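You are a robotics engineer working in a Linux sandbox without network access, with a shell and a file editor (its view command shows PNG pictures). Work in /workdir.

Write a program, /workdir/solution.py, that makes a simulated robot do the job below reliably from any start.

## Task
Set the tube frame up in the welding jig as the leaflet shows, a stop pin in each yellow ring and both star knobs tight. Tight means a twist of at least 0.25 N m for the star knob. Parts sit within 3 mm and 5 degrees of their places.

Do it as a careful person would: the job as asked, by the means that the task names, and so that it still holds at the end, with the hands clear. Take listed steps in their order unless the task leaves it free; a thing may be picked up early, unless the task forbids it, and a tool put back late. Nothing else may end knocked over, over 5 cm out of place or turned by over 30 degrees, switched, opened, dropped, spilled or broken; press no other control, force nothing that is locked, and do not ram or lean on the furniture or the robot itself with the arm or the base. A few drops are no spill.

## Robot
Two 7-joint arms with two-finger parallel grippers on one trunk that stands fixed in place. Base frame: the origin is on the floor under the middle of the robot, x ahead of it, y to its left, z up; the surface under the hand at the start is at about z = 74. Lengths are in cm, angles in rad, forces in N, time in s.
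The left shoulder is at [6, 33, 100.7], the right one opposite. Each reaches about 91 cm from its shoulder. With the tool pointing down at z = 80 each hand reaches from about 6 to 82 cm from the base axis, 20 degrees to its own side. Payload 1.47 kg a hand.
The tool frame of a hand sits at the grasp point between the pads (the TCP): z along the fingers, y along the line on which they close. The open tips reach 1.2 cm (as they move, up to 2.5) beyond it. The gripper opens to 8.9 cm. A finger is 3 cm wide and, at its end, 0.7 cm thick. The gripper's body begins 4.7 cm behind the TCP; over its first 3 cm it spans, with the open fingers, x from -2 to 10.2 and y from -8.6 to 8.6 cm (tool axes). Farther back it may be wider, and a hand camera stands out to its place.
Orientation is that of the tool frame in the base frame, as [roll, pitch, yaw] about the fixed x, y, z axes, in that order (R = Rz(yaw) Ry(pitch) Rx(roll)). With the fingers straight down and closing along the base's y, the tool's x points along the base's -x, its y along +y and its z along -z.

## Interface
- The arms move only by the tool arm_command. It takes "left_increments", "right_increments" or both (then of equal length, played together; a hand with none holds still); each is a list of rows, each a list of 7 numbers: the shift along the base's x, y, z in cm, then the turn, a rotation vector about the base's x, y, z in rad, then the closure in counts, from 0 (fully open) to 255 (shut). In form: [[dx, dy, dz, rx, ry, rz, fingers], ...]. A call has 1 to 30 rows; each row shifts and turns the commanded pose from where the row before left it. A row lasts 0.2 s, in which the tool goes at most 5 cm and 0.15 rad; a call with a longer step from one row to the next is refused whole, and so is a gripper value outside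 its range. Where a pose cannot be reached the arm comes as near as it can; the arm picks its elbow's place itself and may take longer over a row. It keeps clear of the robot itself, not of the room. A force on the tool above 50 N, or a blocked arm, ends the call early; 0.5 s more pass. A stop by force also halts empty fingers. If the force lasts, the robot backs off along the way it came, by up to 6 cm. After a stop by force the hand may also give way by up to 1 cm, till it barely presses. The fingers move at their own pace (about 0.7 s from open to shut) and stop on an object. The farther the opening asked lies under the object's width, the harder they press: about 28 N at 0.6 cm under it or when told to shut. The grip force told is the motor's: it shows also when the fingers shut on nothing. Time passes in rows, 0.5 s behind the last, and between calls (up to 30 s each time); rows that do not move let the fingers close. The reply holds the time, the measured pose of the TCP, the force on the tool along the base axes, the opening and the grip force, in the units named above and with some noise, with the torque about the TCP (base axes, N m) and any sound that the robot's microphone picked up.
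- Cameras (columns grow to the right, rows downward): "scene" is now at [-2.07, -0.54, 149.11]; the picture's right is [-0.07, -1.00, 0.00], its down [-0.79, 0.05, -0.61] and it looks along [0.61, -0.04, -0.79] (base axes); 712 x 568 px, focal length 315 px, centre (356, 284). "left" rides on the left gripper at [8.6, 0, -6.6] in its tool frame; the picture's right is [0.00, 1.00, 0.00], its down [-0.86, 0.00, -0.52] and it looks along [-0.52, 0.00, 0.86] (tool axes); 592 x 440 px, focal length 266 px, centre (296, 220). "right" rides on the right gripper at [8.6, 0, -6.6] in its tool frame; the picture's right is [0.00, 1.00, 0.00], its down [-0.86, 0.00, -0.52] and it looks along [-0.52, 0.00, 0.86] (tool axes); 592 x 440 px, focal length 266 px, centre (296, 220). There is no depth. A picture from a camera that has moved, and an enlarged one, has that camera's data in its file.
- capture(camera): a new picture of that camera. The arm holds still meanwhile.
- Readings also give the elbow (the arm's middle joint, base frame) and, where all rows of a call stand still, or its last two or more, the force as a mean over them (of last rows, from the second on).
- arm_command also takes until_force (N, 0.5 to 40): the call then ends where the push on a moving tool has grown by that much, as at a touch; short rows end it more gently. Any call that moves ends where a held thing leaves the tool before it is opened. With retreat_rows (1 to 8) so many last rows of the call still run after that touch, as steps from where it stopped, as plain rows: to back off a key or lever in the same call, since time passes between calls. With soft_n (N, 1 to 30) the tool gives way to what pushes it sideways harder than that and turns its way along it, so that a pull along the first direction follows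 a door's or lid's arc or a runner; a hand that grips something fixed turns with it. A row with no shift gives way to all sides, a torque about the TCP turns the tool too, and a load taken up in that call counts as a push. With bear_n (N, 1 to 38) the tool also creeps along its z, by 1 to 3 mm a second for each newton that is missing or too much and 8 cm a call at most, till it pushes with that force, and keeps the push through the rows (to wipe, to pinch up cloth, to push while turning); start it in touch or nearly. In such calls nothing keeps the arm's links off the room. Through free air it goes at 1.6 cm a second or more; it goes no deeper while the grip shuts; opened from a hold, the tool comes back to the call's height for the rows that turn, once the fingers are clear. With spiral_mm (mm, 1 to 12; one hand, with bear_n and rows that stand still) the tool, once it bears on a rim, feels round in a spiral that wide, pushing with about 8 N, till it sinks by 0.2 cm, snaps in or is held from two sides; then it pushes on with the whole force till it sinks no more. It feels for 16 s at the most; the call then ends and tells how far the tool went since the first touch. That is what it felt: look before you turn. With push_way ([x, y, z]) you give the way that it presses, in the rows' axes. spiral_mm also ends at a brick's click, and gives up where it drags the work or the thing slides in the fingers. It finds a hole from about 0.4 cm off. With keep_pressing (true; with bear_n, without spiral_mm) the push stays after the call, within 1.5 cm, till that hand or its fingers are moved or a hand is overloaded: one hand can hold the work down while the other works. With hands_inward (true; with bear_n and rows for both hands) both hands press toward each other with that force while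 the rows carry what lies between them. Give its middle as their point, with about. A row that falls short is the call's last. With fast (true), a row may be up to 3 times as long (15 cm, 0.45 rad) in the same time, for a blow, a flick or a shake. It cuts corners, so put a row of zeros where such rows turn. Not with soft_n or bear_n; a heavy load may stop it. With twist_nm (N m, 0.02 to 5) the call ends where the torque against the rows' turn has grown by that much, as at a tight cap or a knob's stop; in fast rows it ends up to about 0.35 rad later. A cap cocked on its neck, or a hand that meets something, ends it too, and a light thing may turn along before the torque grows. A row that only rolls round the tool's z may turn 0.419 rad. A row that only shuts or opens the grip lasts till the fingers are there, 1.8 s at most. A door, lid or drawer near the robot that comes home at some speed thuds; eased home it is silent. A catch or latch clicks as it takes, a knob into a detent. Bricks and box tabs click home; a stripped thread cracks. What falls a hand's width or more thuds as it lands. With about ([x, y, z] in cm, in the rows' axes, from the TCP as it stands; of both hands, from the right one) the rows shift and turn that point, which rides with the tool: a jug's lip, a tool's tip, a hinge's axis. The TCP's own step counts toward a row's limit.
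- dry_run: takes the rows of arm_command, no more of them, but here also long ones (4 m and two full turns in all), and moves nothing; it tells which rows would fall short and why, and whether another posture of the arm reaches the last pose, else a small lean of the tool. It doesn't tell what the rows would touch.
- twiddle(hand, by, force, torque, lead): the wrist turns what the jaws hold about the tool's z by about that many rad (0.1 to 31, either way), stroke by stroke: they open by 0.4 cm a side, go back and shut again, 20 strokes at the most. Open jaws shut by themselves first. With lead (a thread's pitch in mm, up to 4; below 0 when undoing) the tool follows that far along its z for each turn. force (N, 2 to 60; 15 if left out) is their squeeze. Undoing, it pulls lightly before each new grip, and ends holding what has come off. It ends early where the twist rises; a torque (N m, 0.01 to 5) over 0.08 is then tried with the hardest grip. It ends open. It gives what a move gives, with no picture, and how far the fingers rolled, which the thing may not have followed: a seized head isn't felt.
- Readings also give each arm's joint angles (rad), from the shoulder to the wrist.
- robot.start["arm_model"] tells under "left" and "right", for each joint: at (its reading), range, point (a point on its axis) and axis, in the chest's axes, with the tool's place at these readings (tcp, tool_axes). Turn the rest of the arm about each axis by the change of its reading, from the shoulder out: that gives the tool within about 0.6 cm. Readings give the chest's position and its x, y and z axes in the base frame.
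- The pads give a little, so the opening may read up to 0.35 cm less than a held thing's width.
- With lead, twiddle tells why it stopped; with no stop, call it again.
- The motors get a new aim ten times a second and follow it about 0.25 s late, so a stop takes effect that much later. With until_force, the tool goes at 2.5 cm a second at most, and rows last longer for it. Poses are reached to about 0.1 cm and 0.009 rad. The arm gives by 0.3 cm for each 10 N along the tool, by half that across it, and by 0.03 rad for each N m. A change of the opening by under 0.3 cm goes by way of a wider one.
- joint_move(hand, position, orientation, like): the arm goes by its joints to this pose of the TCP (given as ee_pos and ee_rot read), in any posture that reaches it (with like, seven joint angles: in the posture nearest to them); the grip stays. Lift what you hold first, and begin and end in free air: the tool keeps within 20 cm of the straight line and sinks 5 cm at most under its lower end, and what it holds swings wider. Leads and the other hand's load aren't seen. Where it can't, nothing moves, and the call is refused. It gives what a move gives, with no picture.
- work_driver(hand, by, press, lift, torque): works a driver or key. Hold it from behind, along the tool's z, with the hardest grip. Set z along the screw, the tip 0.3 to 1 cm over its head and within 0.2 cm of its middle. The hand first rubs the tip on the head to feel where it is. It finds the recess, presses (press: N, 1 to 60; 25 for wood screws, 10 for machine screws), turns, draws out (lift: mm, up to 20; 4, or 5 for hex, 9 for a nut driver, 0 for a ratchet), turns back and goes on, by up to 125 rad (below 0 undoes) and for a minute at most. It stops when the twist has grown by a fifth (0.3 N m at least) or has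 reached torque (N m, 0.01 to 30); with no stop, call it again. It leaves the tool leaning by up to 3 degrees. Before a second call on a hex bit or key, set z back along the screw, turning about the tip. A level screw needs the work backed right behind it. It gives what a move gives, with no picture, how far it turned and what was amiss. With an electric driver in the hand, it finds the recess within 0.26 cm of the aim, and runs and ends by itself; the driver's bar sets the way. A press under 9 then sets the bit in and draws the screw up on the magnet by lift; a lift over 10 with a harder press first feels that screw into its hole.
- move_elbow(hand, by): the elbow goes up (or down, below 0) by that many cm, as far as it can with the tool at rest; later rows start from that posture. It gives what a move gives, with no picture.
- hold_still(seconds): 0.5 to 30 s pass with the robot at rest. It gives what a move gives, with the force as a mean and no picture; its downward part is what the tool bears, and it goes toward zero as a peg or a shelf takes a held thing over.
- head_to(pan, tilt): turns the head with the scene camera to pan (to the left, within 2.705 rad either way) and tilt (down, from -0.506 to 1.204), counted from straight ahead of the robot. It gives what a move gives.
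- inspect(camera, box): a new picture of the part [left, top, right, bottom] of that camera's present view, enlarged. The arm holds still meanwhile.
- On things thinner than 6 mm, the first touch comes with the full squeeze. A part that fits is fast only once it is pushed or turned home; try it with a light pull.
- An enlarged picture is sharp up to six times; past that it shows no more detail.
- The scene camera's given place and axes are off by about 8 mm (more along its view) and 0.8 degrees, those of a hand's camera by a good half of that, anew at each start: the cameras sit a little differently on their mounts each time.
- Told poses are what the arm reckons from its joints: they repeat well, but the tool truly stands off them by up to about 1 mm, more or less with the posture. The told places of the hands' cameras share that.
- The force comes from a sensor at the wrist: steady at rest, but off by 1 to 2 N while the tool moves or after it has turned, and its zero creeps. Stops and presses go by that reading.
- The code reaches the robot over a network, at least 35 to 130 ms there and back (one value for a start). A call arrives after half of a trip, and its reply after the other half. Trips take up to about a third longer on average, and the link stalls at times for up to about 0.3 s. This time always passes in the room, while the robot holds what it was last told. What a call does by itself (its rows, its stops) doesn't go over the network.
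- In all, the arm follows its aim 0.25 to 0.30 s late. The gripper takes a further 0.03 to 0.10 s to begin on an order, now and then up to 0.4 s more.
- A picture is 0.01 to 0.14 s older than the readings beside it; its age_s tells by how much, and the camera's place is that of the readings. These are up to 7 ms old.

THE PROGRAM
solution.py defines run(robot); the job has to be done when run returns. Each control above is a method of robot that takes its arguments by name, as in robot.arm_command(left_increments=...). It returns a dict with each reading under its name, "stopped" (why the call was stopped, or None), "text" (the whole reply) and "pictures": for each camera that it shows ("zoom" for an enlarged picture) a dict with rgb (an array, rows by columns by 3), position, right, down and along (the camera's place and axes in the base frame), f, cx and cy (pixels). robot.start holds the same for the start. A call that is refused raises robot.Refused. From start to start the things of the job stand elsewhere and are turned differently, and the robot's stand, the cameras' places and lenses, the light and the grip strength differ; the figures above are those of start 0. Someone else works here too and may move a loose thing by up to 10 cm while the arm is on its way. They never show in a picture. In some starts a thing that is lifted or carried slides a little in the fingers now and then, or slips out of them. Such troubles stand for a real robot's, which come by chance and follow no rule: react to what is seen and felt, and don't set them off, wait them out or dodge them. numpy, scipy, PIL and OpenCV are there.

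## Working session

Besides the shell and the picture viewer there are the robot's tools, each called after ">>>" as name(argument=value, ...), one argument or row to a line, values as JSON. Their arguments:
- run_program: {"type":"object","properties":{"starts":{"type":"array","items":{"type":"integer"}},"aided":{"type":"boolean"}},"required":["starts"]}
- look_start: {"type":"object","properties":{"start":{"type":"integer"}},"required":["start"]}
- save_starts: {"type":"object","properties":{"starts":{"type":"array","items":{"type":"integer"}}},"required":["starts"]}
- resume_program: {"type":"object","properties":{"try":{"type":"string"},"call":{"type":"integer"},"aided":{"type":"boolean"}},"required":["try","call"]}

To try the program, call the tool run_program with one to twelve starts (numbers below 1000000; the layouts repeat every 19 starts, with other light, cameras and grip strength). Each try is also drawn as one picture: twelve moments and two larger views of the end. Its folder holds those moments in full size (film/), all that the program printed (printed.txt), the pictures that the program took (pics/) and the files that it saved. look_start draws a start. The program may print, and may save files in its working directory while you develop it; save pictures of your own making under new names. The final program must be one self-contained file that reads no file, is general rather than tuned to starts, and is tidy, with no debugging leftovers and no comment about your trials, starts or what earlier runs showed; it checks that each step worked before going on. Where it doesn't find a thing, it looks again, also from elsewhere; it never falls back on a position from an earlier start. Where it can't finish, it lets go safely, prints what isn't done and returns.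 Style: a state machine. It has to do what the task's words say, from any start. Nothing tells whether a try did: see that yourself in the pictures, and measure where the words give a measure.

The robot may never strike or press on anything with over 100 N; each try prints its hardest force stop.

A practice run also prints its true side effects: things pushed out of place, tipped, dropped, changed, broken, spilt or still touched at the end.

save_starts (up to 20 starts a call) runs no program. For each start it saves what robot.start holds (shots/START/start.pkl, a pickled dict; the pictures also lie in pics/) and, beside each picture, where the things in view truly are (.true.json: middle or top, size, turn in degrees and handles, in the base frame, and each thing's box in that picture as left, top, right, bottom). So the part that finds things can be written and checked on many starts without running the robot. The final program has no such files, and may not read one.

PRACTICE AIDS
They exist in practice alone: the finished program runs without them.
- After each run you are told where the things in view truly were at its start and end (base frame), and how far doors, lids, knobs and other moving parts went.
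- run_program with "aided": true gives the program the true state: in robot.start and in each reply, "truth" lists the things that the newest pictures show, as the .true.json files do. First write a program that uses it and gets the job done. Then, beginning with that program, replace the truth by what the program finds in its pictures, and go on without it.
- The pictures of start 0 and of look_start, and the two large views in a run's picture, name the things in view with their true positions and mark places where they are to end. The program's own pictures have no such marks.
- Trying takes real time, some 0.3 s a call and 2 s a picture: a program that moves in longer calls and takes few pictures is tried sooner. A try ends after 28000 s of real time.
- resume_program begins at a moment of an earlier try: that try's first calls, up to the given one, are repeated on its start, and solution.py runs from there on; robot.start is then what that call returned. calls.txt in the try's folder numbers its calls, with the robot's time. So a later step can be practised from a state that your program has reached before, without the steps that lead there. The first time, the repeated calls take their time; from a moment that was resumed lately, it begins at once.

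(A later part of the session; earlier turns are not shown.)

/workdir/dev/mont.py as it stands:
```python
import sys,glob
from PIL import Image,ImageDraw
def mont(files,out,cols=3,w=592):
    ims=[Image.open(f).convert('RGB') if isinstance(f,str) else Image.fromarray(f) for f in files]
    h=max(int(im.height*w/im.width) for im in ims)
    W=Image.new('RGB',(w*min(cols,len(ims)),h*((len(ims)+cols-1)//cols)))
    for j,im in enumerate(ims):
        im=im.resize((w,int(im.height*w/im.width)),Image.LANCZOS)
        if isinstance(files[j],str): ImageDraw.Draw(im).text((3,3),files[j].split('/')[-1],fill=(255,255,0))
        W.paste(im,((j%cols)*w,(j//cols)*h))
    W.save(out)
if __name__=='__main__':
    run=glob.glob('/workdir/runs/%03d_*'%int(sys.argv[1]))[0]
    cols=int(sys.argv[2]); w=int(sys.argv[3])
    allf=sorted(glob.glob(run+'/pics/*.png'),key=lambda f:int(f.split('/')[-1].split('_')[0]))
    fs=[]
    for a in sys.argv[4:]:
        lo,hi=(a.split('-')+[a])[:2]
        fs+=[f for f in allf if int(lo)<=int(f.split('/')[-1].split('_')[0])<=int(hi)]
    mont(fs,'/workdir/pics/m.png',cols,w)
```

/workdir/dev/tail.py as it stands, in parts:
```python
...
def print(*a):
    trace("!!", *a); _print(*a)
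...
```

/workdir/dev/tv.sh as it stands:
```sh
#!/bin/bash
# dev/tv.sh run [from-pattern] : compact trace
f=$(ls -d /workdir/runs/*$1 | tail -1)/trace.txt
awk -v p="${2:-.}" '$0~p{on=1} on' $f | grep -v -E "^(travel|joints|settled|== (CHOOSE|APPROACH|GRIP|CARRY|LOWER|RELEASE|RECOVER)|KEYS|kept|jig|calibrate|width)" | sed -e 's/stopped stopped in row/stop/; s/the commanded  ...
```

>>> run_program(
  starts=[25,30,34,37,20,21,22,23],
)

```text
start 25: the program ran to its end; ended at 1267 s after 518 calls; force stops 0; side effects: none; picture: runs/017_start25/film.png
truly, at the start (base frame, cm): stop pin middle [39.4, 16.4, 76.0], turned 30.0 degrees; stop pin middle [45.0, -1.9, 76.0], turned -98.0 degrees; stop pin middle [39.0, 10.1, 76.0], turned -22.0 degrees; stop pin middle [43.5, 5.8, 76.0], turned 16.0 degrees; stop pin middle [37.8, 27.4, 76.0], turned 177.0 degrees; stop pin middle [75.7, -5.6, 76.0], turned -135.0 degrees; stop pin middle [89.5, 26.9, 76.0], turned -65.0 degrees; stop pin middle [43.3, 25.3, 76.0], turned -127.0 degrees; stop pin middle [73.3, 37.3, 76.0], turned 60.0 degrees; stop pin middle [78.1, 20.9, 76.0], turned -90.0 degrees; long mitred tube middle [71.0, -30.3, 75.2], turned 179.0 degrees; short mitred tube middle [57.0, -42.1, 75.2], turned 0.0 degrees; clamp bar middle [61.3, 32.0, 74.6], turned -86.0 degrees; long mitred tube middle [59.9, -37.3, 75.2], turned 0.0 degrees; short mitred tube middle [50.8, -48.1, 75.2], turned -9.0 degrees; clamp bar middle [58.8, 46.0, 74.6], turned 92.0 degrees
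truly, at the end (base frame, cm): stop pin middle [61.5, -3.0, 77.0], turned -19.0 degrees; stop pin middle [66.5, 12.1, 77.0], turned -97.0 degrees; stop pin middle [56.5, 12.1, 77.0], turned 14.0 degrees; stop pin middle [71.5, -18.0, 77.0], turned -19.0 degrees; stop pin middle [61.5, -8.0, 77.0], turned -166.0 degrees; stop pin middle [66.5, -23.0, 77.0], turned -105.0 degrees; stop pin middle [56.5, -23.0, 77.0], turned -151.0 degrees; stop pin middle [51.5, 7.0, 77.0], turned -130.0 degrees; stop pin middle [51.5, -18.0, 77.0], turned 36.0 degrees; long mitred tube middle [54.0, -5.5, 78.4], turned -90.0 degrees; short mitred tube middle [61.6, 9.6, 78.4], turned 180.0 degrees; clamp bar middle [61.4, 1.9, 80.3], turned -90.0 degrees; long mitred tube middle [69.1, -5.4, 78.4], turned 90.0 degrees; short mitred tube middle [61.5, -20.5, 78.4], turned 0.0 degrees; clamp bar middle [61.6, -13.0, 80.3], turned 90.0 degrees; square-cut tube middle [61.5, -5.5, 78.4], turned -180.0 degrees
grip: the right arm was stopped: stopped in row 7 (right hand): the held thing left the tool; the commanded pose is now the measured one
grip: the left arm was stopped: stopped in row 7 (left hand): the held thing left the tool; the commanded pose is now the measured one
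real 1816 clock 1266.2 moves 23

start 30: the program ran to its end; ended at 1305 s after 535 calls; force stops 0; side effects: none; picture: runs/017_start30/film.png
truly, at the start (base frame, cm): stop pin middle [78.6, 23.0, 76.0], turned 11.0 degrees; stop pin middle [76.8, 7.1, 75.2], turned -89.0 degrees; stop pin middle [44.6, -9.4, 76.0], turned 171.0 degrees; stop pin middle [57.1, 11.0, 76.0], turned -144.0 degrees; stop pin middle [40.8, 20.8, 76.0], turned 152.0 degrees; stop pin middle [73.9, 25.1, 75.1], turned 1.0 degrees; stop pin middle [42.1, 3.2, 76.0], turned 6.0 degrees; stop pin middle [66.7, 28.1, 76.0], turned -139.0 degrees; stop pin middle [51.3, 25.5, 76.0], turned -137.0 degrees; stop pin middle [36.3, 4.4, 76.0], turned 104.0 degrees; long mitred tube middle [65.1, -35.1, 75.2], turned -179.0 degrees; short mitred tube middle [42.5, -52.6, 75.2], turned -24.0 degrees; clamp bar middle [51.7, 42.3, 74.6], turned 123.0 degrees; long mitred tube middle [64.6, -41.7, 75.2], turned 2.0 degrees; short mitred tube middle [64.7, -60.1, 75.2], turned 38.0 degrees; clamp bar middle [50.7, 31.5, 74.6], turned -88.0 degrees
truly, at the end (base frame, cm): stop pin middle [61.5, -13.0, 77.0], turned 57.0 degrees; stop pin middle [56.5, -28.0, 77.0], turned 148.0 degrees; stop pin middle [61.5, -8.0, 77.0], turned -147.0 degrees; stop pin middle [51.5, -22.9, 77.0], turned 106.0 degrees; stop pin middle [56.5, 7.1, 77.0], turned 49.0 degrees; stop pin middle [71.5, -23.0, 77.0], turned 3.0 degrees; stop pin middle [51.5, 2.0, 77.0], turned -128.0 degrees; stop pin middle [66.5, 7.1, 77.0], turned -78.0 degrees; stop pin middle [66.5, -28.0, 77.0], turned 57.0 degrees; long mitred tube middle [54.0, -10.5, 78.4], turned -90.0 degrees; short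 mitred tube middle [61.5, -25.5, 78.4], turned 0.0 degrees; clamp bar middle [61.5, -18.0, 80.3], turned -90.0 degrees; long mitred tube middle [69.0, -10.5, 78.4], turned 90.0 degrees; short mitred tube middle [61.5, 4.6, 78.4], turned -180.0 degrees; clamp bar middle [61.6, -3.0, 80.3], turned -90.0 degrees; square-cut tube middle [61.5, -10.4, 78.4], turned 180.0 degrees
real 1818 clock 1304.8 moves 25

start 34: the program ran to its end; ended at 1224 s after 506 calls; force stops 0; side effects: none; picture: runs/017_start34/film.png
truly, at the start (base frame, cm): stop pin middle [40.5, -2.2, 76.0], turned -42.0 degrees; stop pin middle [36.6, 9.8, 76.0], turned 147.0 degrees; stop pin middle [41.3, 40.5, 76.0], turned -88.0 degrees; stop pin middle [71.9, 48.8, 76.0], turned 105.0 degrees; stop pin middle [75.5, 42.4, 76.0], turned -168.0 degrees; stop pin middle [64.0, 31.2, 76.0], turned -37.0 degrees; stop pin middle [76.9, 5.7, 76.0], turned 159.0 degrees; stop pin middle [33.3, 16.4, 76.0], turned -74.0 degrees; stop pin middle [77.4, 16.3, 76.0], turned -85.0 degrees; stop pin middle [68.7, 31.8, 75.5], turned 167.0 degrees; long mitred tube middle [64.5, -15.5, 75.2], turned 0.0 degrees; short mitred tube middle [48.3, -30.9, 75.2], turned -7.0 degrees; clamp bar middle [59.0, 47.7, 74.6], turned -99.0 degrees; long mitred tube middle [68.0, -21.2, 75.2], turned -178.0 degrees; short mitred tube middle [71.1, -37.7, 75.2], turned -130.0 degrees; clamp bar middle [56.8, 62.3, 74.6], turned -98.0 degrees
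truly, at the end (base frame, cm): stop pin middle [66.5, -8.0, 77.0], turned -69.0 degrees; stop pin middle [51.5, -3.0, 77.0], turned 115.0 degrees; stop pin middle [51.5, 22.0, 77.0], turned -115.0 degrees; stop pin middle [56.5, 27.0, 77.0], turned 125.0 degrees; stop pin middle [66.5, 27.1, 77.0], turned 161.0 degrees; stop pin middle [61.5, 12.0, 77.0], turned 177.0 degrees; stop pin middle [71.5, -2.9, 77.0], turned 124.0 degrees; stop pin middle [56.5, -8.0, 77.0], turned -117.0 degrees; stop pin middle [61.5, 7.0, 77.0], turned -148.0 degrees; stop pin middle [71.5, 22.0, 77.0], turned -30.0 degrees; long mitred tube middle [69.0, 9.6, 78.4], turned 90.0 degrees; short mitred tube middle [61.5, -5.5, 78.4], turned 0.0 degrees; clamp bar middle [61.5, 17.0, 80.3], turned -90.0 degrees; long mitred tube middle [54.0, 9.5, 78.4], turned -90.0 degrees; short mitred tube middle [61.5, 24.5, 78.4], turned -180.0 degrees; clamp bar middle [61.4, 2.1, 80.3], turned -90.0 degrees
approach: the right arm was stopped: stopped in row 11 (right hand): the arm was blocked (forearm on something outside); the commanded pose is now the measured one
grip: the fingers met something on the way down to the short tube
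real 1786 clock 1223.7 moves 24

start 37: the program ran to its end; ended at 1447 s after 623 calls; force stops 0; side effects: none; picture: runs/017_start37/film.png
truly, at the start (base frame, cm): stop pin middle [43.8, 28.4, 76.0], turned -65.0 degrees; stop pin middle [66.1, 21.2, 76.0], turned 91.0 degrees; stop pin middle [46.1, 4.4, 75.1], turned 108.0 degrees; stop pin middle [40.4, -5.7, 76.0], turned -126.0 degrees; stop pin middle [43.1, 9.4, 76.0], turned -92.0 degrees; stop pin middle [37.2, 9.5, 76.0], turned 73.0 degrees; stop pin middle [75.3, 13.3, 76.4], turned -41.0 degrees; stop pin middle [85.2, 27.8, 76.0], turned -29.0 degrees; stop pin middle [90.0, 26.5, 76.0], turned 158.0 degrees; stop pin middle [40.5, 36.3, 76.0], turned -132.0 degrees; long mitred tube middle [62.3, -24.7, 75.2], turned 4.0 degrees; short mitred tube middle [47.8, -51.1, 75.2], turned -16.0 degrees; clamp bar middle [58.0, 37.1, 74.6], turned -84.0 degrees; long mitred tube middle [67.3, -33.1, 75.2], turned 0.0 degrees; short mitred tube middle [61.3, -41.6, 75.2], turned -7.0 degrees; clamp bar middle [66.1, 53.2, 74.6], turned -55.0 degrees
truly, at the end (base frame, cm): stop pin middle [56.5, 17.1, 77.0], turned -79.0 degrees; stop pin middle [61.5, 2.1, 77.0], turned 101.0 degrees; stop pin middle [71.5, -12.9, 77.0], turned 41.0 degrees; stop pin middle [66.5, 17.1, 77.0], turned -139.0 degrees; stop pin middle [51.5, 12.0, 77.0], turned -90.0 degrees; stop pin middle [51.5, -13.0, 77.0], turned 56.0 degrees; stop pin middle [71.5, 12.0, 77.0], turned -54.0 degrees; stop pin middle [56.5, -18.0, 77.0], turned -79.0 degrees; stop pin middle [66.5, -18.0, 77.0], turned 168.0 degrees; stop pin middle [61.5, -3.0, 77.0], turned -29.0 degrees; long mitred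 tube middle [54.0, -0.5, 78.4], turned -90.0 degrees; short mitred tube middle [61.5, 14.5, 78.4], turned 180.0 degrees; clamp bar middle [61.5, 7.0, 80.3], turned -90.0 degrees; long mitred tube middle [69.0, -0.5, 78.4], turned 90.0 degrees; short mitred tube middle [61.4, -15.5, 78.4], turned 0.0 degrees; clamp bar middle [61.5, -8.1, 80.3], turned -90.0 degrees
grip: the right arm was stopped: stopped in row 7 (right hand): the held thing left the tool; the commanded pose is now the measured one
grip: the fingers shut to 0.0 cm, which is not the stop pin
lower: cannot see how the short tube sits in the fingers
real 2057 clock 1446.8 moves 31

start 20: the program ran to its end; ended at 1393 s after 569 calls; force stops 0; side effects: none; picture: runs/017_start20/film.png
truly, at the start (base frame, cm): stop pin middle [66.5, 46.6, 76.0], turned 142.0 degrees; stop pin middle [65.1, 38.3, 76.0], turned 105.0 degrees; stop pin middle [72.5, 16.0, 76.0], turned -72.0 degrees; stop pin middle [41.7, 9.4, 76.1], turned -139.0 degrees; stop pin middle [35.7, 3.4, 76.0], turned 12.0 degrees; stop pin middle [47.1, 3.3, 76.0], turned -41.0 degrees; stop pin middle [88.8, 24.3, 76.0], turned 35.0 degrees; stop pin middle [77.4, 15.6, 76.0], turned -120.0 degrees; stop pin middle [72.2, 36.2, 76.0], turned -81.0 degrees; stop pin middle [42.7, 18.0, 76.0], turned 134.0 degrees; long mitred tube middle [66.1, -30.2, 75.2], turned 0.0 degrees; short mitred tube middle [64.5, -42.9, 75.2], turned 171.0 degrees; clamp bar middle [56.1, 32.3, 74.6], turned -95.0 degrees; long mitred tube middle [63.0, -36.8, 75.2], turned -1.0 degrees; short mitred tube middle [47.4, -52.5, 75.2], turned 74.0 degrees; clamp bar middle [49.4, 44.4, 74.6], turned -101.0 degrees
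truly, at the end (base frame, cm): stop pin middle [56.5, 12.0, 77.0], turned 96.0 degrees; stop pin middle [61.5, -3.0, 77.0], turned 4.0 degrees; stop pin middle [51.5, 7.0, 77.0], turned -13.0 degrees; stop pin middle [66.5, -23.0, 77.0], turned -166.0 degrees; stop pin middle [51.5, -18.0, 77.0], turned -19.0 degrees; stop pin middle [71.5, -18.0, 77.0], turned -24.0 degrees; stop pin middle [61.5, -8.0, 77.0], turned -161.0 degrees; stop pin middle [66.5, 12.1, 77.0], turned -102.0 degrees; stop pin middle [56.5, -23.0, 77.0], turned 93.0 degrees; long mitred tube middle [69.1, -5.5, 78.4], turned 90.0 degrees; short mitred tube middle [61.6, 9.5, 78.4], turned -180.0 degrees; clamp bar middle [61.5, -13.0, 80.3], turned -90.0 degrees; long mitred tube middle [54.0, -5.5, 78.4], turned -90.0 degrees; short mitred tube middle [61.5, -20.4, 78.4], turned 0.0 degrees; clamp bar middle [61.5, 2.0, 80.3], turned -90.0 degrees; square-cut tube middle [61.5, -5.5, 78.4], turned 0.0 degrees
carry: the left arm was stopped: stopped in row 27 (left hand): the held thing left the tool; the commanded pose is now the measured one
grip: the right arm was stopped: stopped in row 8 (right hand): the held thing left the tool; the commanded pose is now the measured one
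real 2112 clock 1392.3 moves 25

start 21: the program ran to its end; ended at 1133 s after 461 calls; force stops 0; side effects: none; picture: runs/017_start21/film.png
truly, at the start (base frame, cm): stop pin middle [40.6, 0.5, 76.0], turned 24.0 degrees; stop pin middle [36.7, 21.3, 76.0], turned -64.0 degrees; stop pin middle [44.3, 30.4, 76.0], turned -41.0 degrees; stop pin middle [67.5, 11.9, 76.0], turned 93.0 degrees; stop pin middle [67.6, 43.3, 76.0], turned -91.0 degrees; stop pin middle [43.7, -23.4, 76.0], turned -60.0 degrees; stop pin middle [75.4, 35.4, 76.0], turned -105.0 degrees; stop pin middle [75.4, -1.8, 76.0], turned -152.0 degrees; stop pin middle [29.3, 9.6, 76.0], turned -161.0 degrees; stop pin middle [76.3, 12.0, 76.0], turned -143.0 degrees; long mitred tube middle [62.2, -35.7, 75.2], turned -3.0 degrees; short mitred tube middle [60.5, -48.2, 75.2], turned -3.0 degrees; clamp bar middle [58.5, 27.2, 74.6], turned -88.0 degrees; long mitred tube middle [61.0, -42.0, 75.2], turned 2.0 degrees; short mitred tube middle [48.4, -59.2, 75.2], turned 137.0 degrees; clamp bar middle [57.5, 33.3, 74.6], turned -90.0 degrees
truly, at the end (base frame, cm): stop pin middle [56.5, -28.0, 77.0], turned -20.0 degrees; stop pin middle [66.5, -28.0, 77.0], turned -123.0 degrees; stop pin middle [51.5, 2.0, 77.0], turned -68.0 degrees; stop pin middle [66.5, 7.1, 77.0], turned 161.0 degrees; stop pin middle [56.5, 7.1, 77.0], turned -130.0 degrees; stop pin middle [51.5, -23.0, 77.0], turned -61.0 degrees; stop pin middle [61.5, -13.0, 77.0], turned -125.0 degrees; stop pin middle [61.5, -8.0, 77.0], turned -90.0 degrees; stop pin middle [71.5, -23.0, 77.0], turned 157.0 degrees; long mitred tube middle [68.9, -10.5, 78.4], turned 90.0 degrees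; short mitred tube middle [61.5, -25.5, 78.4], turned 0.0 degrees; clamp bar middle [61.6, -18.0, 80.3], turned 90.0 degrees; long mitred tube middle [54.0, -10.5, 78.4], turned -90.0 degrees; short mitred tube middle [61.4, 4.6, 78.4], turned 180.0 degrees; clamp bar middle [61.5, -3.0, 80.3], turned -90.0 degrees; square-cut tube middle [61.5, -10.5, 78.4], turned 180.0 degrees
real 1675 clock 1132.0 moves 21

start 22: the program ran to its end; ended at 2050 s after 937 calls; force stops 0; side effects: none; picture: runs/017_start22/film.png
truly, at the start (base frame, cm): stop pin middle [51.1, 10.8, 76.0], turned 93.0 degrees; stop pin middle [36.1, -11.1, 76.0], turned 105.0 degrees; stop pin middle [62.9, 11.4, 76.0], turned -119.0 degrees; stop pin middle [74.7, 22.3, 75.1], turned 89.0 degrees; stop pin middle [80.3, 12.4, 76.0], turned -110.0 degrees; stop pin middle [44.2, 15.8, 76.0], turned 67.0 degrees; stop pin middle [34.8, -2.0, 76.0], turned -145.0 degrees; stop pin middle [75.8, -9.4, 76.0], turned -22.0 degrees; stop pin middle [39.4, 34.5, 76.0], turned -157.0 degrees; stop pin middle [39.7, 0.4, 76.0], turned -12.0 degrees; long mitred tube middle [62.7, -34.5, 75.2], turned -3.0 degrees; short mitred tube middle [47.6, -59.0, 75.2], turned 24.0 degrees; clamp bar middle [59.4, 29.2, 74.6], turned -84.0 degrees; long mitred tube middle [63.2, -40.6, 75.2], turned -2.0 degrees; short mitred tube middle [71.5, -59.8, 75.2], turned 135.0 degrees; clamp bar middle [60.6, 41.2, 74.6], turned 135.0 degrees
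truly, at the end (base frame, cm): stop pin middle [71.5, -23.0, 77.0], turned 22.0 degrees; stop pin middle [56.5, -28.0, 77.0], turned 79.0 degrees; stop pin middle [71.6, 2.5, 78.2], turned -164.0 degrees; stop pin middle [66.5, 7.0, 77.0], turned 157.0 degrees; stop pin middle [61.5, -13.0, 77.0], turned -146.0 degrees; stop pin middle [66.5, -28.0, 77.0], turned 32.0 degrees; stop pin middle [51.5, -23.0, 77.0], turned -177.0 degrees; stop pin middle [61.5, -8.0, 77.0], turned 24.0 degrees; stop pin middle [56.5, 7.0, 77.0], turned 168.0 degrees; stop pin middle [51.5, 2.0, 77.0], turned 168.0 degrees; long mitred tube middle [69.0, -10.5, 78.4], turned 90.0 degrees; short mitred tube middle [61.5, -25.5, 78.4], turned 0.0 degrees; clamp bar middle [61.5, -3.0, 80.3], turned -90.0 degrees; long mitred tube middle [54.0, -10.5, 78.4], turned -90.0 degrees; short mitred tube middle [61.5, 4.5, 78.4], turned 180.0 degrees; clamp bar middle [61.6, -18.0, 80.3], turned 90.0 degrees
grip: the right arm was stopped: stopped in row 8 (right hand): the held thing left the tool; the commanded pose is now the measured one
carry: the right arm was stopped: stopped in row 14 (right hand): the held thing left the tool; the commanded pose is now the measured one
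lower: the long tube does not go into its place
lower: the long tube does not go into its place
lower: the long tube does not go into its place
lower: the long tube does not go into its place
lower: the long tube does not go into its place
lower: the long tube does not go into its place
lower: the long tube does not go into its place
real 2866 clock 2049.1 moves 37

start 23: the program ran to its end; ended at 656 s after 298 calls; force stops 0; side effects: none; picture: runs/017_start23/film.png
truly, at the start (base frame, cm): stop pin middle [73.7, 17.7, 75.2], turned -8.0 degrees; stop pin middle [43.9, 25.4, 76.0], turned 172.0 degrees; stop pin middle [50.1, 48.6, 76.0], turned 66.0 degrees; stop pin middle [48.6, 39.1, 76.0], turned 108.0 degrees; stop pin middle [57.3, 16.8, 75.2], turned 0.0 degrees; stop pin middle [77.8, 25.1, 76.0], turned 153.0 degrees; stop pin middle [69.3, 35.7, 76.0], turned 144.0 degrees; stop pin middle [34.0, 9.6, 76.0], turned -176.0 degrees; stop pin middle [62.6, 15.9, 76.0], turned -28.0 degrees; stop pin middle [77.8, 15.1, 76.0], turned -142.0 degrees; long mitred tube middle [59.2, -29.0, 75.2], turned -7.0 degrees; short mitred tube middle [43.0, -2.5, 75.2], turned -104.0 degrees; clamp bar middle [42.6, 32.9, 74.6], turned -85.0 degrees; long mitred tube middle [58.6, -35.8, 75.2], turned 1.0 degrees; short mitred tube middle [60.7, -51.5, 75.2], turned 109.0 degrees; clamp bar middle [69.3, 40.6, 74.6], turned 87.0 degrees
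truly, at the end (base frame, cm): stop pin middle [73.7, 17.7, 75.2], turned -8.0 degrees; stop pin middle [66.5, 12.0, 77.0], turned 173.0 degrees; stop pin middle [51.5, 7.0, 77.0], turned 28.0 degrees; stop pin middle [56.5, 12.0, 77.0], turned 64.0 degrees; stop pin middle [56.5, -23.0, 77.0], turned -153.0 degrees; stop pin middle [71.5, 7.0, 77.0], turned 136.0 degrees; stop pin middle [61.5, -3.0, 77.0], turned 74.0 degrees; stop pin middle [71.5, -18.0, 77.0], turned 142.0 degrees; stop pin middle [51.5, -18.0, 77.0], turned 12.0 degrees; stop pin middle [61.5, -8.0, 77.0], turned 176.0 degrees; long mitred tube middle [59.2, -29.0, 75.2], turned -7.0 degrees; short mitred tube middle [43.0, -2.5, 75.2], turned -104.0 degrees; clamp bar middle [42.6, 32.9, 74.6], turned -85.0 degrees; long mitred tube middle [58.6, -35.8, 75.2], turned 1.0 degrees; short mitred tube middle [60.7, -51.5, 75.2], turned 109.0 degrees; clamp bar middle [69.3, 40.6, 74.6], turned 87.0 degrees
grip: the left arm was stopped: stopped in row 7 (left hand): the held thing left the tool; the commanded pose is now the measured one
Traceback (most recent call last):
  File "solution.py", line 2146, in run
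    _JOB[0].run()
    ~~~~~~~~~~~^^
  File "solution.py", line 1624, in run
    state = getattr(self, state.name.lower())()
  File "solution.py", line 1880, in grip
    trace("grip", move.cost, move.openings, (inverse(part.pose) @ move.pick)[:3, 3], move.pick[:3, 2], move.put[:3, 2])
                                                                                                       ~~~~~~~~^^^^^^^
TypeError: 'NoneType' object is not subscriptable

real 1238 clock 655.5 moves 13
```

```bash
cd /workdir; W=260 dev/tv.sh 017_start22 | grep -v -E "^(hold|sketch|stop )" | head -120
```

```text
== CALIBRATE 0
== SURVEY 82.00
lost
found (leaflet [20.23 -1.86 -3.25] 1.00 0.71) (pin rack [-1.47 29.00 -0.35] 1.00 0.65) (long tube [1.70 -30.12 -2.00] 1.00 0.66) (long tube [1.18 -23.99 -2.00] 1.00 0.65) (short tube [10.03 -49.38 -2.00] 1.00 0.65) (short tube [-13.95 -48.49 -2.00] 1.00 0.64) 
move stop pin right 0.30 True [-21.84 10.92 -1.10] [0 0 1.00] to [-10 -12.50 -0.10] [0 0 1.00]
examined [0 0.01 0 0 0 0] 0.62 0.41 1.00
grip 0 (4.00 4.00) [0 0 1.99] [0 0 -1.00] [0 0 -1.00]
!! grip: the right arm was stopped: stopped in row 8 (right hand): the held thing left the tool; the commanded pose is now the measured one
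== SURVEY 126.80
lost
found (leaflet [20.21 -1.87 -3.25] 1.00 0.71) (pin rack [-1.48 29.00 -0.35] 1.00 0.66) (long tube [1.69 -30.12 -2.00] 1.00 0.67) (long tube [1.17 -23.99 -2.00] 1.00 0.65) (short tube [-13.95 -48.48 -2.00] 1.00 0.64) (short tube [10.01 -49.38 -2.00] 1.00 0.64) 
move stop pin right 0.30 True [-26.75 8.50 -1.10] [0 0 1.00] to [-10 -12.50 -0.10] [0 0 1.00]
examined [-0.01 0.01 0 0 0 0] 0.68 0.46 1.00
grip 0 (4.00 4.00) [0 0 1.99] [0 0 -1.00] [0 0 -1.00]
lowered stop pin 0 stay 0.73 [0.10 -0.20 -0.80] [0.01 -0.03 0.74 -0.14 0.18 0]
rests stop pin [0.02 -0.01 0.03 0 0 0] 0.73 0.48 1.51
move stop pin right 0 True [-25.41 -0.58 -1.10] [0 0 1.00] to [-5.00 -17.50 -0.10] [0 0 1.00]
examined [0.01 0 0 0 0 0] 0.71 0.47 1.00
grip 0 (4.00 4.00) [0 0 1.99] [0 0 -1.00] [0 0 -1.00]
lowered stop pin 0 stay 0.71 [0.10 0 -0.80] [0.01 -0.04 0.69 -0.06 0.08 0]
rests stop pin [0 -0.03 0.02 0 0 0] 0.74 0.50 1.60
move stop pin right 0.02 True [-17.24 26.28 -1.10] [0 0 1.00] to [5.00 -17.50 -0.10] [0 0 1.00]
examined [-0.03 0 0 0 0 0] 0.66 0.44 1.00
grip 0.02 (4.00 4.00) [0 0 1.99] [0 0 -1.00] [0 0 -1.00]
lowered stop pin 0 stay 0.68 [0.10 0 -0.70] [-0.01 -0.04 0.65 0.18 0.07 0]
rests stop pin [0.03 -0.03 0.04 0 0 0] 0.76 0.50 1.58
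move stop pin left 0.57 True [-22.08 44.97 -1.10] [0 0 1.00] to [-5.00 17.50 -0.10] [0 0 1.00]
examined [-0.01 0.03 0 0 0 0] 0.59 0.39 1.00
grip 0.27 (4.00 4.00) [0 0 1.99] [0 0 -1.00] [0 0 -1.00]
lowered stop pin 0 stay 0.69 [0.20 0.30 -0.90] [-0.01 -0.04 0.68 0.26 -0.08 -0.06]
rests stop pin [0.02 0.01 0.03 0 0 0] 0.77 0.51 1.51
move stop pin left 0.92 True [18.88 22.91 -1.10] [0 0 1.00] to [0 -2.50 -0.10] [0 0 1.00]
examined [-0.03 -0.01 0 0 0 0] 0.60 0.40 1.00
grip 0.92 (4.00 4.00) [-0.65 0.17 2.26] [0.36 -0.10 -0.93] [0.26 -0.26 -0.93]
lowered stop pin 0 stay 0.82 [0 -0.30 -1.00] [0.08 -0.01 0.72 0.18 0.08 -0.09]
rests stop pin [0.03 -0.02 0.02 0 0 0] 0.68 0.45 1.71
move stop pin right 1.60 True [14.34 1.08 -1.10] [0 0 1.00] to [0 2.50 -0.10] [0 0 1.00]
examined [-0.05 0.03 0 0 0 0] 0.70 0.47 1.00
grip 1.29 (4.00 4.00) [0.07 0 2.26] [0.26 0 -0.97] [0.18 0.18 -0.97]
lowered stop pin 0 stay 0.79 [0.20 -0.10 -1.00] [0.02 0.03 0.82 -0.18 0.07 0]
rests stop pin [0.02 -0.01 0.03 0 0 0] 0.71 0.47 1.64
move stop pin right 2.89 True [1.45 21.86 -1.10] [0 0 1.00] to [10 12.50 -0.10] [0 0 1.00]
examined [-0.02 -0.03 0 0 0 0] 0.61 0.40 1.00
grip 2.89 (4.00 4.00) [0 0 2.74] [0 0.37 -0.93] [0.32 0.19 -0.93]
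!! carry: the right arm was stopped: stopped in row 14 (right hand): the held thing left the tool; the commanded pose is now the measured one
== SURVEY 404.20
lost
found (leaflet [20.24 -1.87 -3.25] 1.00 0.71) (pin rack [-1.46 28.99 -0.35] 1.00 0.66) (long tube [1.71 -30.13 -2.00] 1.00 0.66) (long tube [1.20 -24.00 -2.00] 1.00 0.65) (short tube [10.03 -49.40 -2.00] 1.00 0.65) (short tube [-13.93 -48.50 -2.00] 1.00 0.62) 
move stop pin right 3.22 True [-10.38 21.33 -1.10] [0 0 1.00] to [10 -12.50 -0.10] [0 0 1.00]
examined [-0.04 0.01 0 0 0 0] 0.71 0.47 1.00
grip 2.92 (4.00 4.00) [0 0.49 2.73] [0 0.37 -0.93] [0.36 0.10 -0.93]
lowered stop pin 0 stay 0.40 [1.00 0.20 -1.50] [0.03 -0.01 0.37 0.33 0.27 0.03]
rests stop pin [-0.01 -0.01 0.03 0 0 0] 0.68 0.46 1.66
move stop pin right 8.65 False [-22.93 11.98 -2.04] [-0.70 0.71 -0.01] to [-18.00 6.00 -1.10] [0 0 1.00]
examined [0.02 0.01 0.01 -0.04 -0.04 0.03] 0.65 0.43 2.00
grip 8.65 (4.00 4.00) [-2.05 0 1.32] [0.36 -0.36 -0.86] [0.43 -0.75 -0.50]
lowered stop pin 0 stay -0.20 [-0.20 -0.40 0.70] [-0.01 0.01 0.09 0.17 -0.21 0.04]
move stop pin right 0 True [-18.00 6.00 -1.10] [0 0 1.00] to [-10 12.50 -0.10] [0 0 1.00]
examined [0.01 -0.05 0 0 0 0] 0.65 0.43 1.00
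grip 0 (4.00 4.00) [0 0 1.99] [0 0 -1.00] [0 0 -1.00]
lowered stop pin 0 stay 0.70 [0.20 0.70 -0.90] [-0.02 -0.03 0.71 0.12 -0.32 0]
rests stop pin [-0.01 0 0.01 0 0 0] 0.77 0.52 1.45
move stop pin left 13.20 False [13.41 32.76 -2.13] [0.99 0.02 0.17] to [-20 11.00 -2.07] [0 -1.00 0]
examined [-0.06 0.02 0.07 -0.04 -1.49 0.45] 0.58 0.39 2.00
grip 12.92 (4.00 4.00) [-1.79 -0.01 0.60] [0.19 0.01 -0.98] [0 0 -1.00]
lowered stop pin 0 stay -0.20 [0 0.30 0.70] [0 0.02 0.03 -0.16 -0.11 -0.24]
move stop pin left 8.29 False [-20 11.00 -2.07] [0 -1.00 0] to [-20 3.00 -1.10] [0 0 1.00]
examined [0.02 -0.07 0.07 0.15 0 -0.50] 0.57 0.38 2.00
grip 8.12 (4.00 4.00) [-1.85 -0.01 1.67] [0 0.50 -0.86] [0.43 0.75 -0.50]
lowered stop pin 0 stay -0.20 [0.50 0 0.20] [-0.01 -0.07 0.09 0.05 -0.24 0.15]
move stop pin left 0 True [-20 3.00 -1.10] [0 0 1.00] to [5.00 17.50 -0.10] [0 0 1.00]
examined [-0.03 0.02 0 0 0 0] 0.56 0.37 1.00
grip 0 (4.00 4.00) [0 0 1.99] [0 0 -1.00] [0 0 -1.00]
lowered stop pin 0 stay 0.72 [0.30 -0.20 -0.70] [0.02 0.02 0.64 -0.19 0.06 0]
rests stop pin [0.04 -0.02 0.02 0 0 0] 0.74 0.50 1.55
== SURVEY 673.40
lost
found (leaflet [20.20 -2.89 -3.25] 1.00 0.69) (pin rack [-1.47 29.00 -0.35] 1.00 0.66) (long tube [1.70 -30.11 -2.00] 1.00 0.67) (long tube [1.19 -23.98 -2.00] 1.00 0.64) (short tube [10.03 -49.38 -2.00] 1.00 0.65) (short tube [-13.93 -48.48 -2.00] 1.00 0.64) 
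move long tube right 0.75 True [1.70 -30.11 -2.00] [0 0 1.00] to [7.50 0 1.15] [0 0 1.00]
examined [0.04 -0.01 0 0 0 0.03] 0.77 0.52 0.72
grip 0.45 (4.10 4.10) [0 0 1.58] [0 0 -1.00] [0 0 -1.00]
lowered long tube 0 stay -0.04 [0.10 -0.50 -0.40] [-0.18 0.01 0.95 0.10 0.04 0.05]
lowered long tube 1 stay 0.04 [-0.60 0 -1.70] [0 -0.03 0.97 0.23 -0.10 0.17]
lowered long tube 2 stay 0.13 [-0.20 -0.20 -1.60] [-0.15 0.08 0.95 0.31 -0.13 0.21]
lowered long tube 3 stay 0.17 [-0.40 -0.30 -1.80] [-0.11 0.02 0.94 0.20 -0.51 -0.18]
!! lower: the long tube does not go into its place
== SURVEY 763.40
lost
found (leaflet [20.23 -1.86 -3.25] 1.00 0.71) (pin rack [-1.47 29.00 -0.35] 1.00 0.66) (long tube [1.18 -23.98 -2.00] 1.00 0.65) (long tube [-20.06 -29.00 -2.00] 1.00 0.65) (short tube [10.03 -49.39 -2.00] 1.00 0.65) (short tube [-13.94 -48.49 -2.00] 1.00 0.64
move long tube right 0.49 True [-20.06 -29.00 -2.00] [0 0 1.00] to [7.50 0 1.15] [0 0 1.00]
examined [0.06 0 0 0 0 0.10] 0.78 0.52 0.72
grip 0.19 (4.10 4.10) [0 0 1.58] [0 0 -1.00] [0 0 -1.00]
lowered long tube 0 stay -0.12 [-0.40 -0.10 -1.70] [-0.15 0.02 0.92 0.19 -0.41 0.30]
lowered long tube 1 stay -0.05 [-0.30 0.20 -1.90] [0.01 0.06 0.95 0.15 -0.19 0.11]
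lowered long tube 2 stay 0.04 [-0.80 0.20 -2.10] [-0.16 0.05 0.92 0.20 0.06 0.33]
lowered long tube 3 stay 0.10 [-0.30 -0.40 0] [0.04 0.09 0.93 0.23 0.08 0.05]
!! lower: the long tube does not go into its place
== SURVEY 854.00
lost
found (leaflet [20.23 -1.86 -3.25] 1.00 0.71) (pin rack [-1.47 29.00 -0.35] 1.00 0.66) (long tube [1.18 -23.99 -2.00] 1.00 0.66) (long tube [-20.05 -29.06 -2.00] 1.00 0.63) (short tube [10.02 -49.38 -2.00] 1.00 0.66) (short tube [-13.94 -48.49 -2.00] 1.00 0.63
move long tube right 0.74 True [-20.05 -29.06 -2.00] [0 0 1.00] to [-7.50 0 1.15] [0 0 1.00]
examined [0.04 0 0 0 0 0.02] 0.77 0.51 0.72
grip 0.44 (4.10 4.10) [0 0 1.58] [0 0 -1.00] [0 0 -1.00]
lowered long tube 0 stay -0.10 [0.20 -0.30 -0.90] [0 -0.01 0.08 0.01 0.05 -0.05]
rests long tube [0 0.01 0.08 0 0 -0.27] 0.70 0.59 1.61
move long tube right 1.35 True [1.18 -23.99 -2.00] [0 0 1.00] to [7.50 0 1.15] [0 0 1.00]
examined [-0.02 -0.01 0 0 0 0.18] 0.76 0.51 0.72
grip 1.35 (3.40 4.10) [0 0 1.58] [0 0 -1.00] [0 0 -1.00]
lowered long tube 0 stay -0.09 [-0.80 -0.30 -1.30] [-0.07 0.06 0.94 0.55 -0.21 0.31]
lowered long tube 1 stay -0.02 [-0.40 -0.30 -1.50] [0.04 0.08 0.99 0.64 -0.23 -0.06]
lowered long tube 2 stay 0.02 [-0.70 0.30 -1.40] [-0.06 -0.01 0.92 0.34 -0.27 0.27]
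lowered long tube 3 stay 0.07 [-0.40 -0.40 -1.60] [0.05 0.02 0.95 0.30 0.01 0.29]
!! lower: the long tube does not go into its place
== SURVEY 969.50
lost
found (leaflet [20.22 -1.87 -3.25] 1.00 0.71) (pin rack [-1.46 28.99 -0.35] 1.00 0.66) (long tube [-19.09 -25.99 -2.00] 1.00 0.64) (short tube [10.02 -49.38 -2.00] 1.00 0.64) (short tube [-13.94 -48.49 -2.00] 1.00 0.64) (cross tube [-0.31 -37.31 -2.00] 1.00 0.
== RESEAT 975.00
examined [0 0 0 0 0 0] 0.71 0.57 1.66
move long tube right 0.47 True [-19.09 -25.99 -2.00] [0 0 1.00] to [7.50 0 1.15] [0 0 1.00]
examined [0 0.01 0 0 0 0.01] 0.76 0.51 0.72
```

```bash
cd /workdir && W=400 dev/tv.sh 017_start23 | grep -v -E "^(hold|stop )" | tail -32; grep -n -B12 -A8 "forearm on" runs/017_start34/trace.txt | cut -c1-260 | head -60
```

```text
examined [-0.14 0.10 0.05 -0.48 0 0.32] 0.64 0.43 2.00
sketch 31 examine
grip 8.48 (4.00 4.00) [-1.85 0 1.67] [0 -0.51 -0.86] [0.22 -0.84 -0.50]
sketch 32 hold
lowered stop pin 0 stay -0.20 [-0.20 0.20 0.50] [0 -0.03 0.07 0.14 0.06 0.08]
move stop pin right 0 True [-26.00 0 -1.10] [0 0 1.00] to [-5.00 -17.50 -0.10] [0 0 1.00]
examined [-0.01 -0.10 0 0 0 0] 0.68 0.45 1.00
sketch 33 examine
grip 0 (4.00 4.00) [0 0 1.99] [0 0 -1.00] [0 0 -1.00]
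sketch 34 hold
lowered stop pin 0 stay 0.70 [0.10 0.30 -0.80] [0.02 -0.05 0.69 0.07 0.01 0]
rests stop pin [0.02 -0.03 0.02 0 0 0] 0.74 0.49 1.53
sketch 35 rests
== SURVEY 609.60
lost
sketch 36 survey
found (leaflet [20.34 0.47 -3.25] 1.00 0.72) (pin rack [-1.50 29.11 -0.35] 1.00 0.71) (long tube [-2.94 -30.36 -2.00] 1.00 0.72) (long tube [-2.37 -23.52 -2.00] 1.00 0.69) (short tube [-18.46 3.01 -2.00] 1.00 0.85) (short tube [-0.83 -46.09 -2.00] 1.00 0.66) (cross tube [23.83 -28.72 -2.00] 1.00 0.58) (clamp bar [-18.94 38.35 -2.65] 1.00 0.72) (clamp bar [7.86 46.09 -2.65] 1.00 0.68) (star knob [-
== PLUCK 616.60
pluck stop pin left 2.48 [12.23 23.34 -2.07] [0.13 0.99 0.01]
examined [0.04 0.02 0.07 -0.97 0.13 0.14] 0.65 0.44 2.00
sketch 37 examine
!! Traceback (most recent call last):
  File "solution.py", line 2146, in run
    _JOB[0].run()
    ~~~~~~~~~~~^^
  File "solution.py", line 1624, in run
    state = getattr(self, state.name.lower())()
  File "solution.py", line 1880, in grip
    trace("grip", move.cost, move.openings, (inverse(part.pose) @ move.pick)[:3, 3], move.pick[:3, 2], move.put[:3, 2])
                                                                                                       ~~~~~~~~^^^^^^^
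TypeError: 'NoneType' object is not subscriptable

422-sketch 44 hold
423-settled [0.02 -0.02 0.05 -0.05 0.09 0.11]
424-stopped stopped in row 15 (right hand): the force on the tool changed by as much as was asked; the commanded pose now lies on the row's line, as far along as the tool got [-0.50 0.30 -1.60] [0.05 -0.01 0.18 -0.00 0.00 0.00]
425-lowered short tube 0 stay -0.17 [-0.50 0.30 -1.60] [0.05 -0.01 0.01 -0.05 0.09 0.11]
426-== RELEASE 606.90
427-jig [-0.02 0.01 -0.01] [-0.02 -0.02 0.00] 0.78 0.34
428-rests short tube [0.01 -0.00 0.01 0.00 0.00 0.17] 0.67 0.40 1.39
429-sketch 45 rests
430-== CHOOSE 610.50
431-== APPROACH 610.50
432-move short tube right 2.95 True [9.62 -47.23 -2.00] [0.00 0.00 1.00] to [0.00 15.00 1.15] [0.00 0.00 1.00]
433-travel right [8.68 -48.32 6.05] top 7.81 ends 0.00 0.00
434:stopped stopped in row 11 (right hand): the arm was blocked (forearm on something outside); the commanded pose is now the measured one [-0.30 -0.20 0.00] [-1.29 5.98 0.57 -0.03 0.12 -0.11]
435:!! approach: the right arm was stopped: stopped in row 11 (right hand): the arm was blocked (forearm on something outside); the commanded pose is now the measured one
436-== RECOVER 614.50
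437-== SURVEY 616.40
438-travel right [-1.46 -36.51 23.69] top 23.69 ends 0.00 0.00
439-joints [-0.18 0.24 0.34 1.63 -0.08 1.28 0.17] [17.92 -33.49 127.99]
440-lost
441-sketch 46 survey
442-found (leaflet [20.36 0.61 -3.25] 1.00 0.71) (pin rack [-1.45 29.11 -0.35] 1.00 0.70) (short tube [9.62 -47.23 -2.00] 1.00 0.80) (cross tube [-8.58 -48.34 -2.00] 1.00 0.66) (clamp bar [-2.41 38.18 -2.65] 1.00 0.69) (clamp bar [-4.66 52.80 -2.65] 1.00 0.67)
443-== CHOOSE 621.40
```

```bash
cd /workdir && ls runs/017_start34 | head -80 | tr '\n' ' '; grep -n -E " (60[0-9]|61[0-9])\.[0-9]" runs/017_start34/calls.txt | cut -c1-250; sed -n 443,470p runs/017_start34/trace.txt | cut -c1-220; grep -n "leaflet" runs/017_start34/trace.txt | cut -c1-100
```

```text
calls.txt film film.png pics printed.txt sk001.pkl sk002.pkl sk003.pkl sk004.pkl sk005.pkl sk006.pkl sk007.pkl sk008.pkl sk009.pkl sk010.pkl sk011.pkl sk012.pkl sk013.pkl sk014.pkl sk015.pkl sk016.pkl sk017.pkl sk018.pkl sk019.pkl sk020.pkl sk021.pkl sk022.pkl sk023.pkl sk024.pkl sk025.pkl sk026.pkl sk027.pkl sk028.pkl sk029.pkl sk030.pkl sk031.pkl sk032.pkl sk033.pkl sk034.pkl sk035.pkl sk036.pkl sk037.pkl sk038.pkl sk039.pkl sk040.pkl sk041.pkl sk042.pkl sk043.pkl sk044.pkl sk045.pkl sk046.pkl sk047.pkl sk048.pkl sk049.pkl sk050.pkl sk051.pkl sk052.pkl sk053.pkl sk054.pkl sk055.pkl sk056.pkl sk057.pkl sk058.pkl sk059.pkl sk060.pkl sk061.pkl sk062.pkl sk063.pkl sk064.pkl sk065.pkl sk066.pkl sk067.pkl sk068.pkl sk069.pkl sk070.pkl solution.py trace.txt 321:321 601.5 s arm_command
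322:322 601.5 s inspect
323:323 601.6 s inspect
324:324 603.1 s arm_command
325:325 606.9 s arm_command
326:326 608.3 s arm_command
327:327 610.5 s arm_command
328:328 610.5 s inspect
329:329 610.6 s inspect
330:330 614.5 s arm_command
331:331 616.4 s arm_command
332:332 619.6 s arm_command
== CHOOSE 621.40
== APPROACH 621.40
move short tube right 3.25 True [9.62 -47.23 -2.00] [0.00 0.00 1.00] to [0.00 15.00 1.15] [0.00 0.00 1.00]
travel right [8.69 -48.32 6.05] top 23.68 ends 0.00 0.00
joints [-0.44 0.61 0.27 1.75 0.70 0.62 -1.64] [25.39 -40.60 121.89]
examined [0.09 0.04 0.00 0.00 0.00 -0.12] 0.72 0.79 1.00
sketch 47 examine
== GRIP 634.20
grip 2.95 (4.10 4.10) [1.44 0.00 2.05] [0.37 0.44 -0.82] [0.57 -0.00 -0.82]
travel right [8.78 -48.28 4.55] top 6.08 ends 0.00 0.00
joints [-0.44 0.64 0.28 1.74 0.70 0.61 -1.66] [26.09 -40.89 121.19]
settled [-0.00 0.03 -0.02 0.04 -0.14 -0.19]
!! grip: the fingers met something on the way down to the short tube
== RECOVER 640.60
stopped stopped in row 3 (right hand): the arm was blocked; the commanded pose is now the measured one [0.10 0.00 0.00] [-0.19 0.33 -13.29 0.00 0.01 0.01]
== SURVEY 644.10
travel right [-1.46 -36.51 23.69] top 23.69 ends 0.00 0.00
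joints [0.05 0.23 0.07 1.63 -0.02 1.28 0.12] [17.71 -32.09 128.11]
lost
sketch 48 survey
found (leaflet [20.34 0.61 -3.25] 1.00 0.72) (pin rack [-1.47 29.10 -0.35] 1.00 0.71) (short tube [9.62 -47.22 -2.00] 1.00 0.81) (cross tube [-8.59 -48.34 -2.00] 1.00 0.66) (clamp bar [-2.42 38.17 -2.65] 1.00 0.70) (clam
== CHOOSE 649.50
== APPROACH 649.50
move short tube right 4.47 False [9.62 -47.22 -2.00] [0.00 0.00 1.00] to [-26.00 -10.00 -2.00] [0.00 0.00 1.00]
travel right [9.62 -47.22 5.58] top 23.77 ends 0.00 0.00
joints [-0.12 0.78 0.07 1.32 -0.05 1.05 -0.92] [30.20 -35.50 117.90]
examined [0.05 0.01 0.00 0.00 0.00 -0.23] 0.74 0.45 1.00
sketch 49 examine
12:found (leaflet [20.34 0.61 -3.25] 1.00 0.67) (pin rack [-1.47 29.07 -0.35] 1.00 0.68) (long tube 
344:found (leaflet [20.35 -0.43 -3.25] 1.00 0.71) (pin rack [-1.47 29.11 -0.35] 1.00 0.70) (long tub
442:found (leaflet [20.36 0.61 -3.25] 1.00 0.71) (pin rack [-1.45 29.11 -0.35] 1.00 0.70) (short tub
463:found (leaflet [20.34 0.61 -3.25] 1.00 0.72) (pin rack [-1.47 29.10 -0.35] 1.00 0.71) (short tub
527:found (leaflet [20.34 0.61 -3.25] 1.00 0.72) (pin rack [-1.46 29.11 -0.35] 1.00 0.70) (clamp bar
677:found (leaflet [20.35 0.60 -3.25] 1.00 0.71) (pin rack [-1.46 29.10 -0.35] 1.00 0.71)
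```

View /workdir/runs/017_start34/film.png

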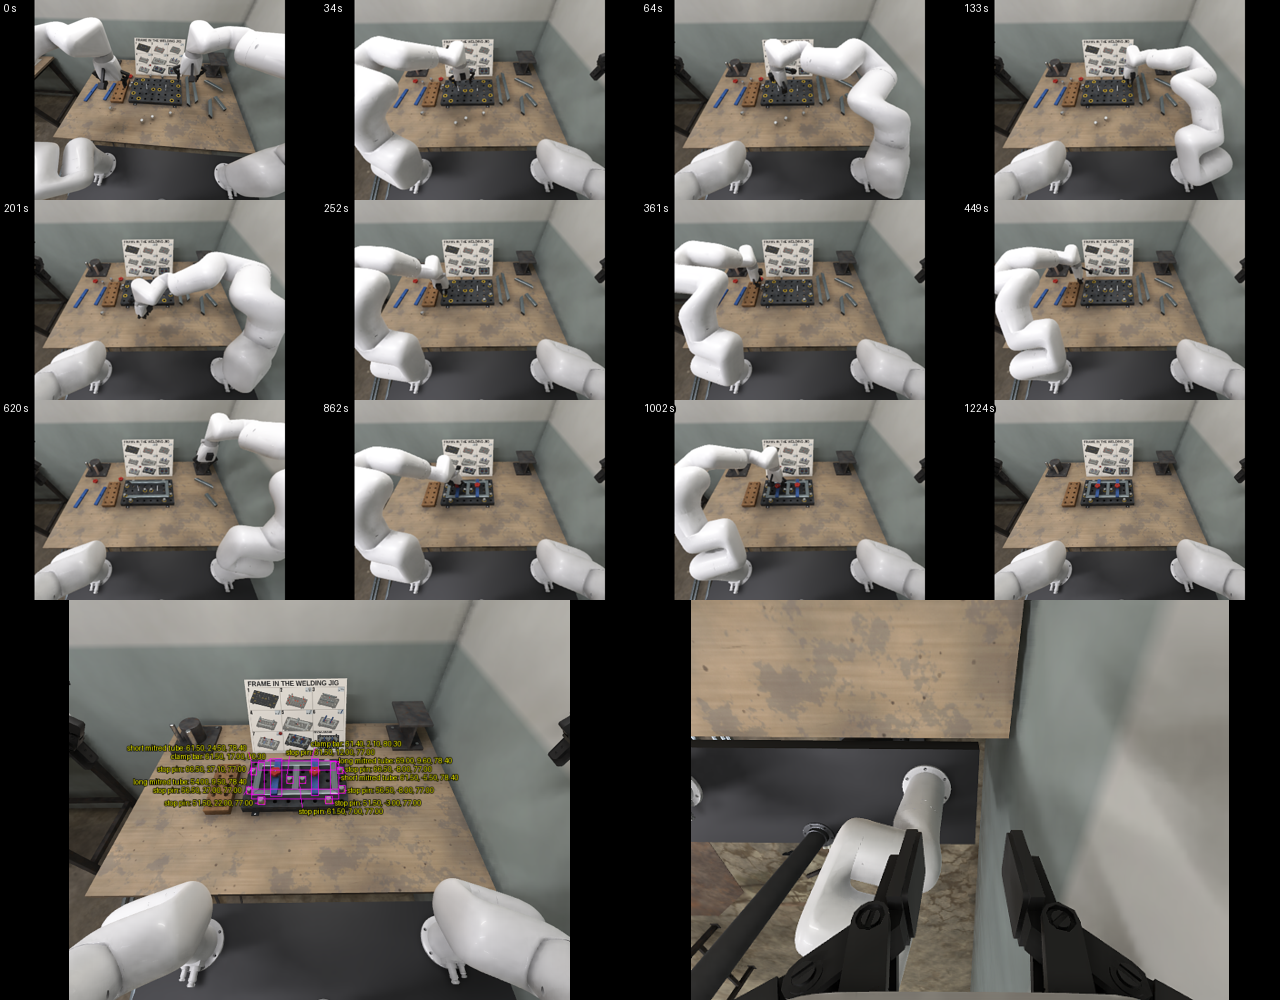

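```bash
cd /workdir && cat dev/t_wrist.py; cat > dev/t.py <<'E'
from lib import *
import re
st=pickle.load(open('shots/15/start.pkl','rb'))
M=st['arm_model']['right'];print(M.keys() if isinstance(M,dict) else type(M))
print(M)
E
python3 dev/t.py | cut -c1-1500
```

```text
from lib import *
import re
M=pickle.load(open('shots/0/start.pkl','rb'))['arm_model']
def fk(n,q):
    m=M[n];T=np.eye(4)
    for p,a,q0,qq in zip(m['point'],m['axis'],m['at'],q):
        R=turn(unit(a)*(qq-q0));T=T@pose_at(np.array(p)-R@p,R)
    return T@pose_at(m['tcp'],np.array(m['tool_axes']).T)
def pred(tools,shoulder):
    wrist=wrist_of(tools,shoulder)-shoulder;ahead=tools[...,:3,2]
    outward=unit(wrist*(1,1,0));st=np.linalg.norm(wrist,axis=-1,keepdims=True)
    dip=np.arccos(np.clip((st**2+35.1**2-29.8**2)/(2*st*35.1),-1,1))+0.22-np.arcsin(wrist[...,2:]/st)
    along=outward*np.cos(dip)-Z*np.sin(dip);under=-outward*np.sin(dip)-Z*np.cos(dip)
    return np.arctan2((ahead*np.cross(Z,outward)).sum(-1),(ahead*under).sum(-1)),np.arccos((ahead*along).sum(-1)),st[...,0]
rows=[]
for f in glob.glob('runs/01[345]*/trace.txt'):
    n=None
    for l in open(f):
        if l.startswith('travel'): n=l.split()[1]
        if l.startswith('joints'):
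            q=np.array(re.search(r'\[(.*?)\]',l).group(1).split(),float);T=fk(n,q);sh=np.array(M[n]['point'][0])
            o,lean,spin=posture(T,sh);p=pred(T,sh)
            rows.append([lean@o,np.cross(o,lean)[2]*(1 if n=='left' else -1),p[2],p[0]*(1 if n=='left' else -1),p[1],q[4],q[5],q[2],q[6],spin])
rows=np.array(rows);r=rows[np.hypot(rows[:,0],rows[:,1])>0.42];print(len(rows),len(r))
r=r[np.unique((r[:,:3]/[.1,.15,4]).round(),axis=0,return_index=True)[1]]
print('fwd side stretch | q5 q6 pred | q5 q6 q3 q7 spin');print(r[np.argsort(r[:,4]*np.sign(np.cos(r[:,3])))])
dict_keys(['at', 'range', 'point', 'axis', 'slides', 'tcp', 'tool_axes'])
{'at': [0.98681, -0.31521, -0.30561, 1.92475, -0.0932, 1.51896, -2.44102], 'range': [[-3.05433, 3.05433], [-2.02458, 2.05949], [-3.05433, 3.05433], [-0.05236, 3.15905], [-3.05433, 3.05433], [-1.65806, 3.10669], [-3.05433, 3.05433]], 'point': [[6.0, -33.0, 0.0], [6.0, -33.0, 0.0], [0.99, -40.58, 27.86], [4.93, -37.48, 29.41], [31.87, -15.73, 35.32], [31.87, -15.73, 35.32], [37.67, -10.83, 25.62]], 'axis': [[0.0, 0.0, 1.0], [-0.8342, 0.5514, 0.0], [-0.1709, -0.2586, 0.9507], [-0.6378, 0.7645, 0.0933], [0.7637, 0.6435, -0.0523], [-0.6443, 0.7647, 0.0004], [-0.0006, 0.0, -1.0]], 'slides': [False, False, False, False, False, False, False], 'tcp': [37.66, -10.83, 10.64], 'tool_axes': [[-1.0, 0.0004, 0.0006], [0.0004, 1.0, 0.0], [-0.0006, 0.0, -1.0]]}
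```

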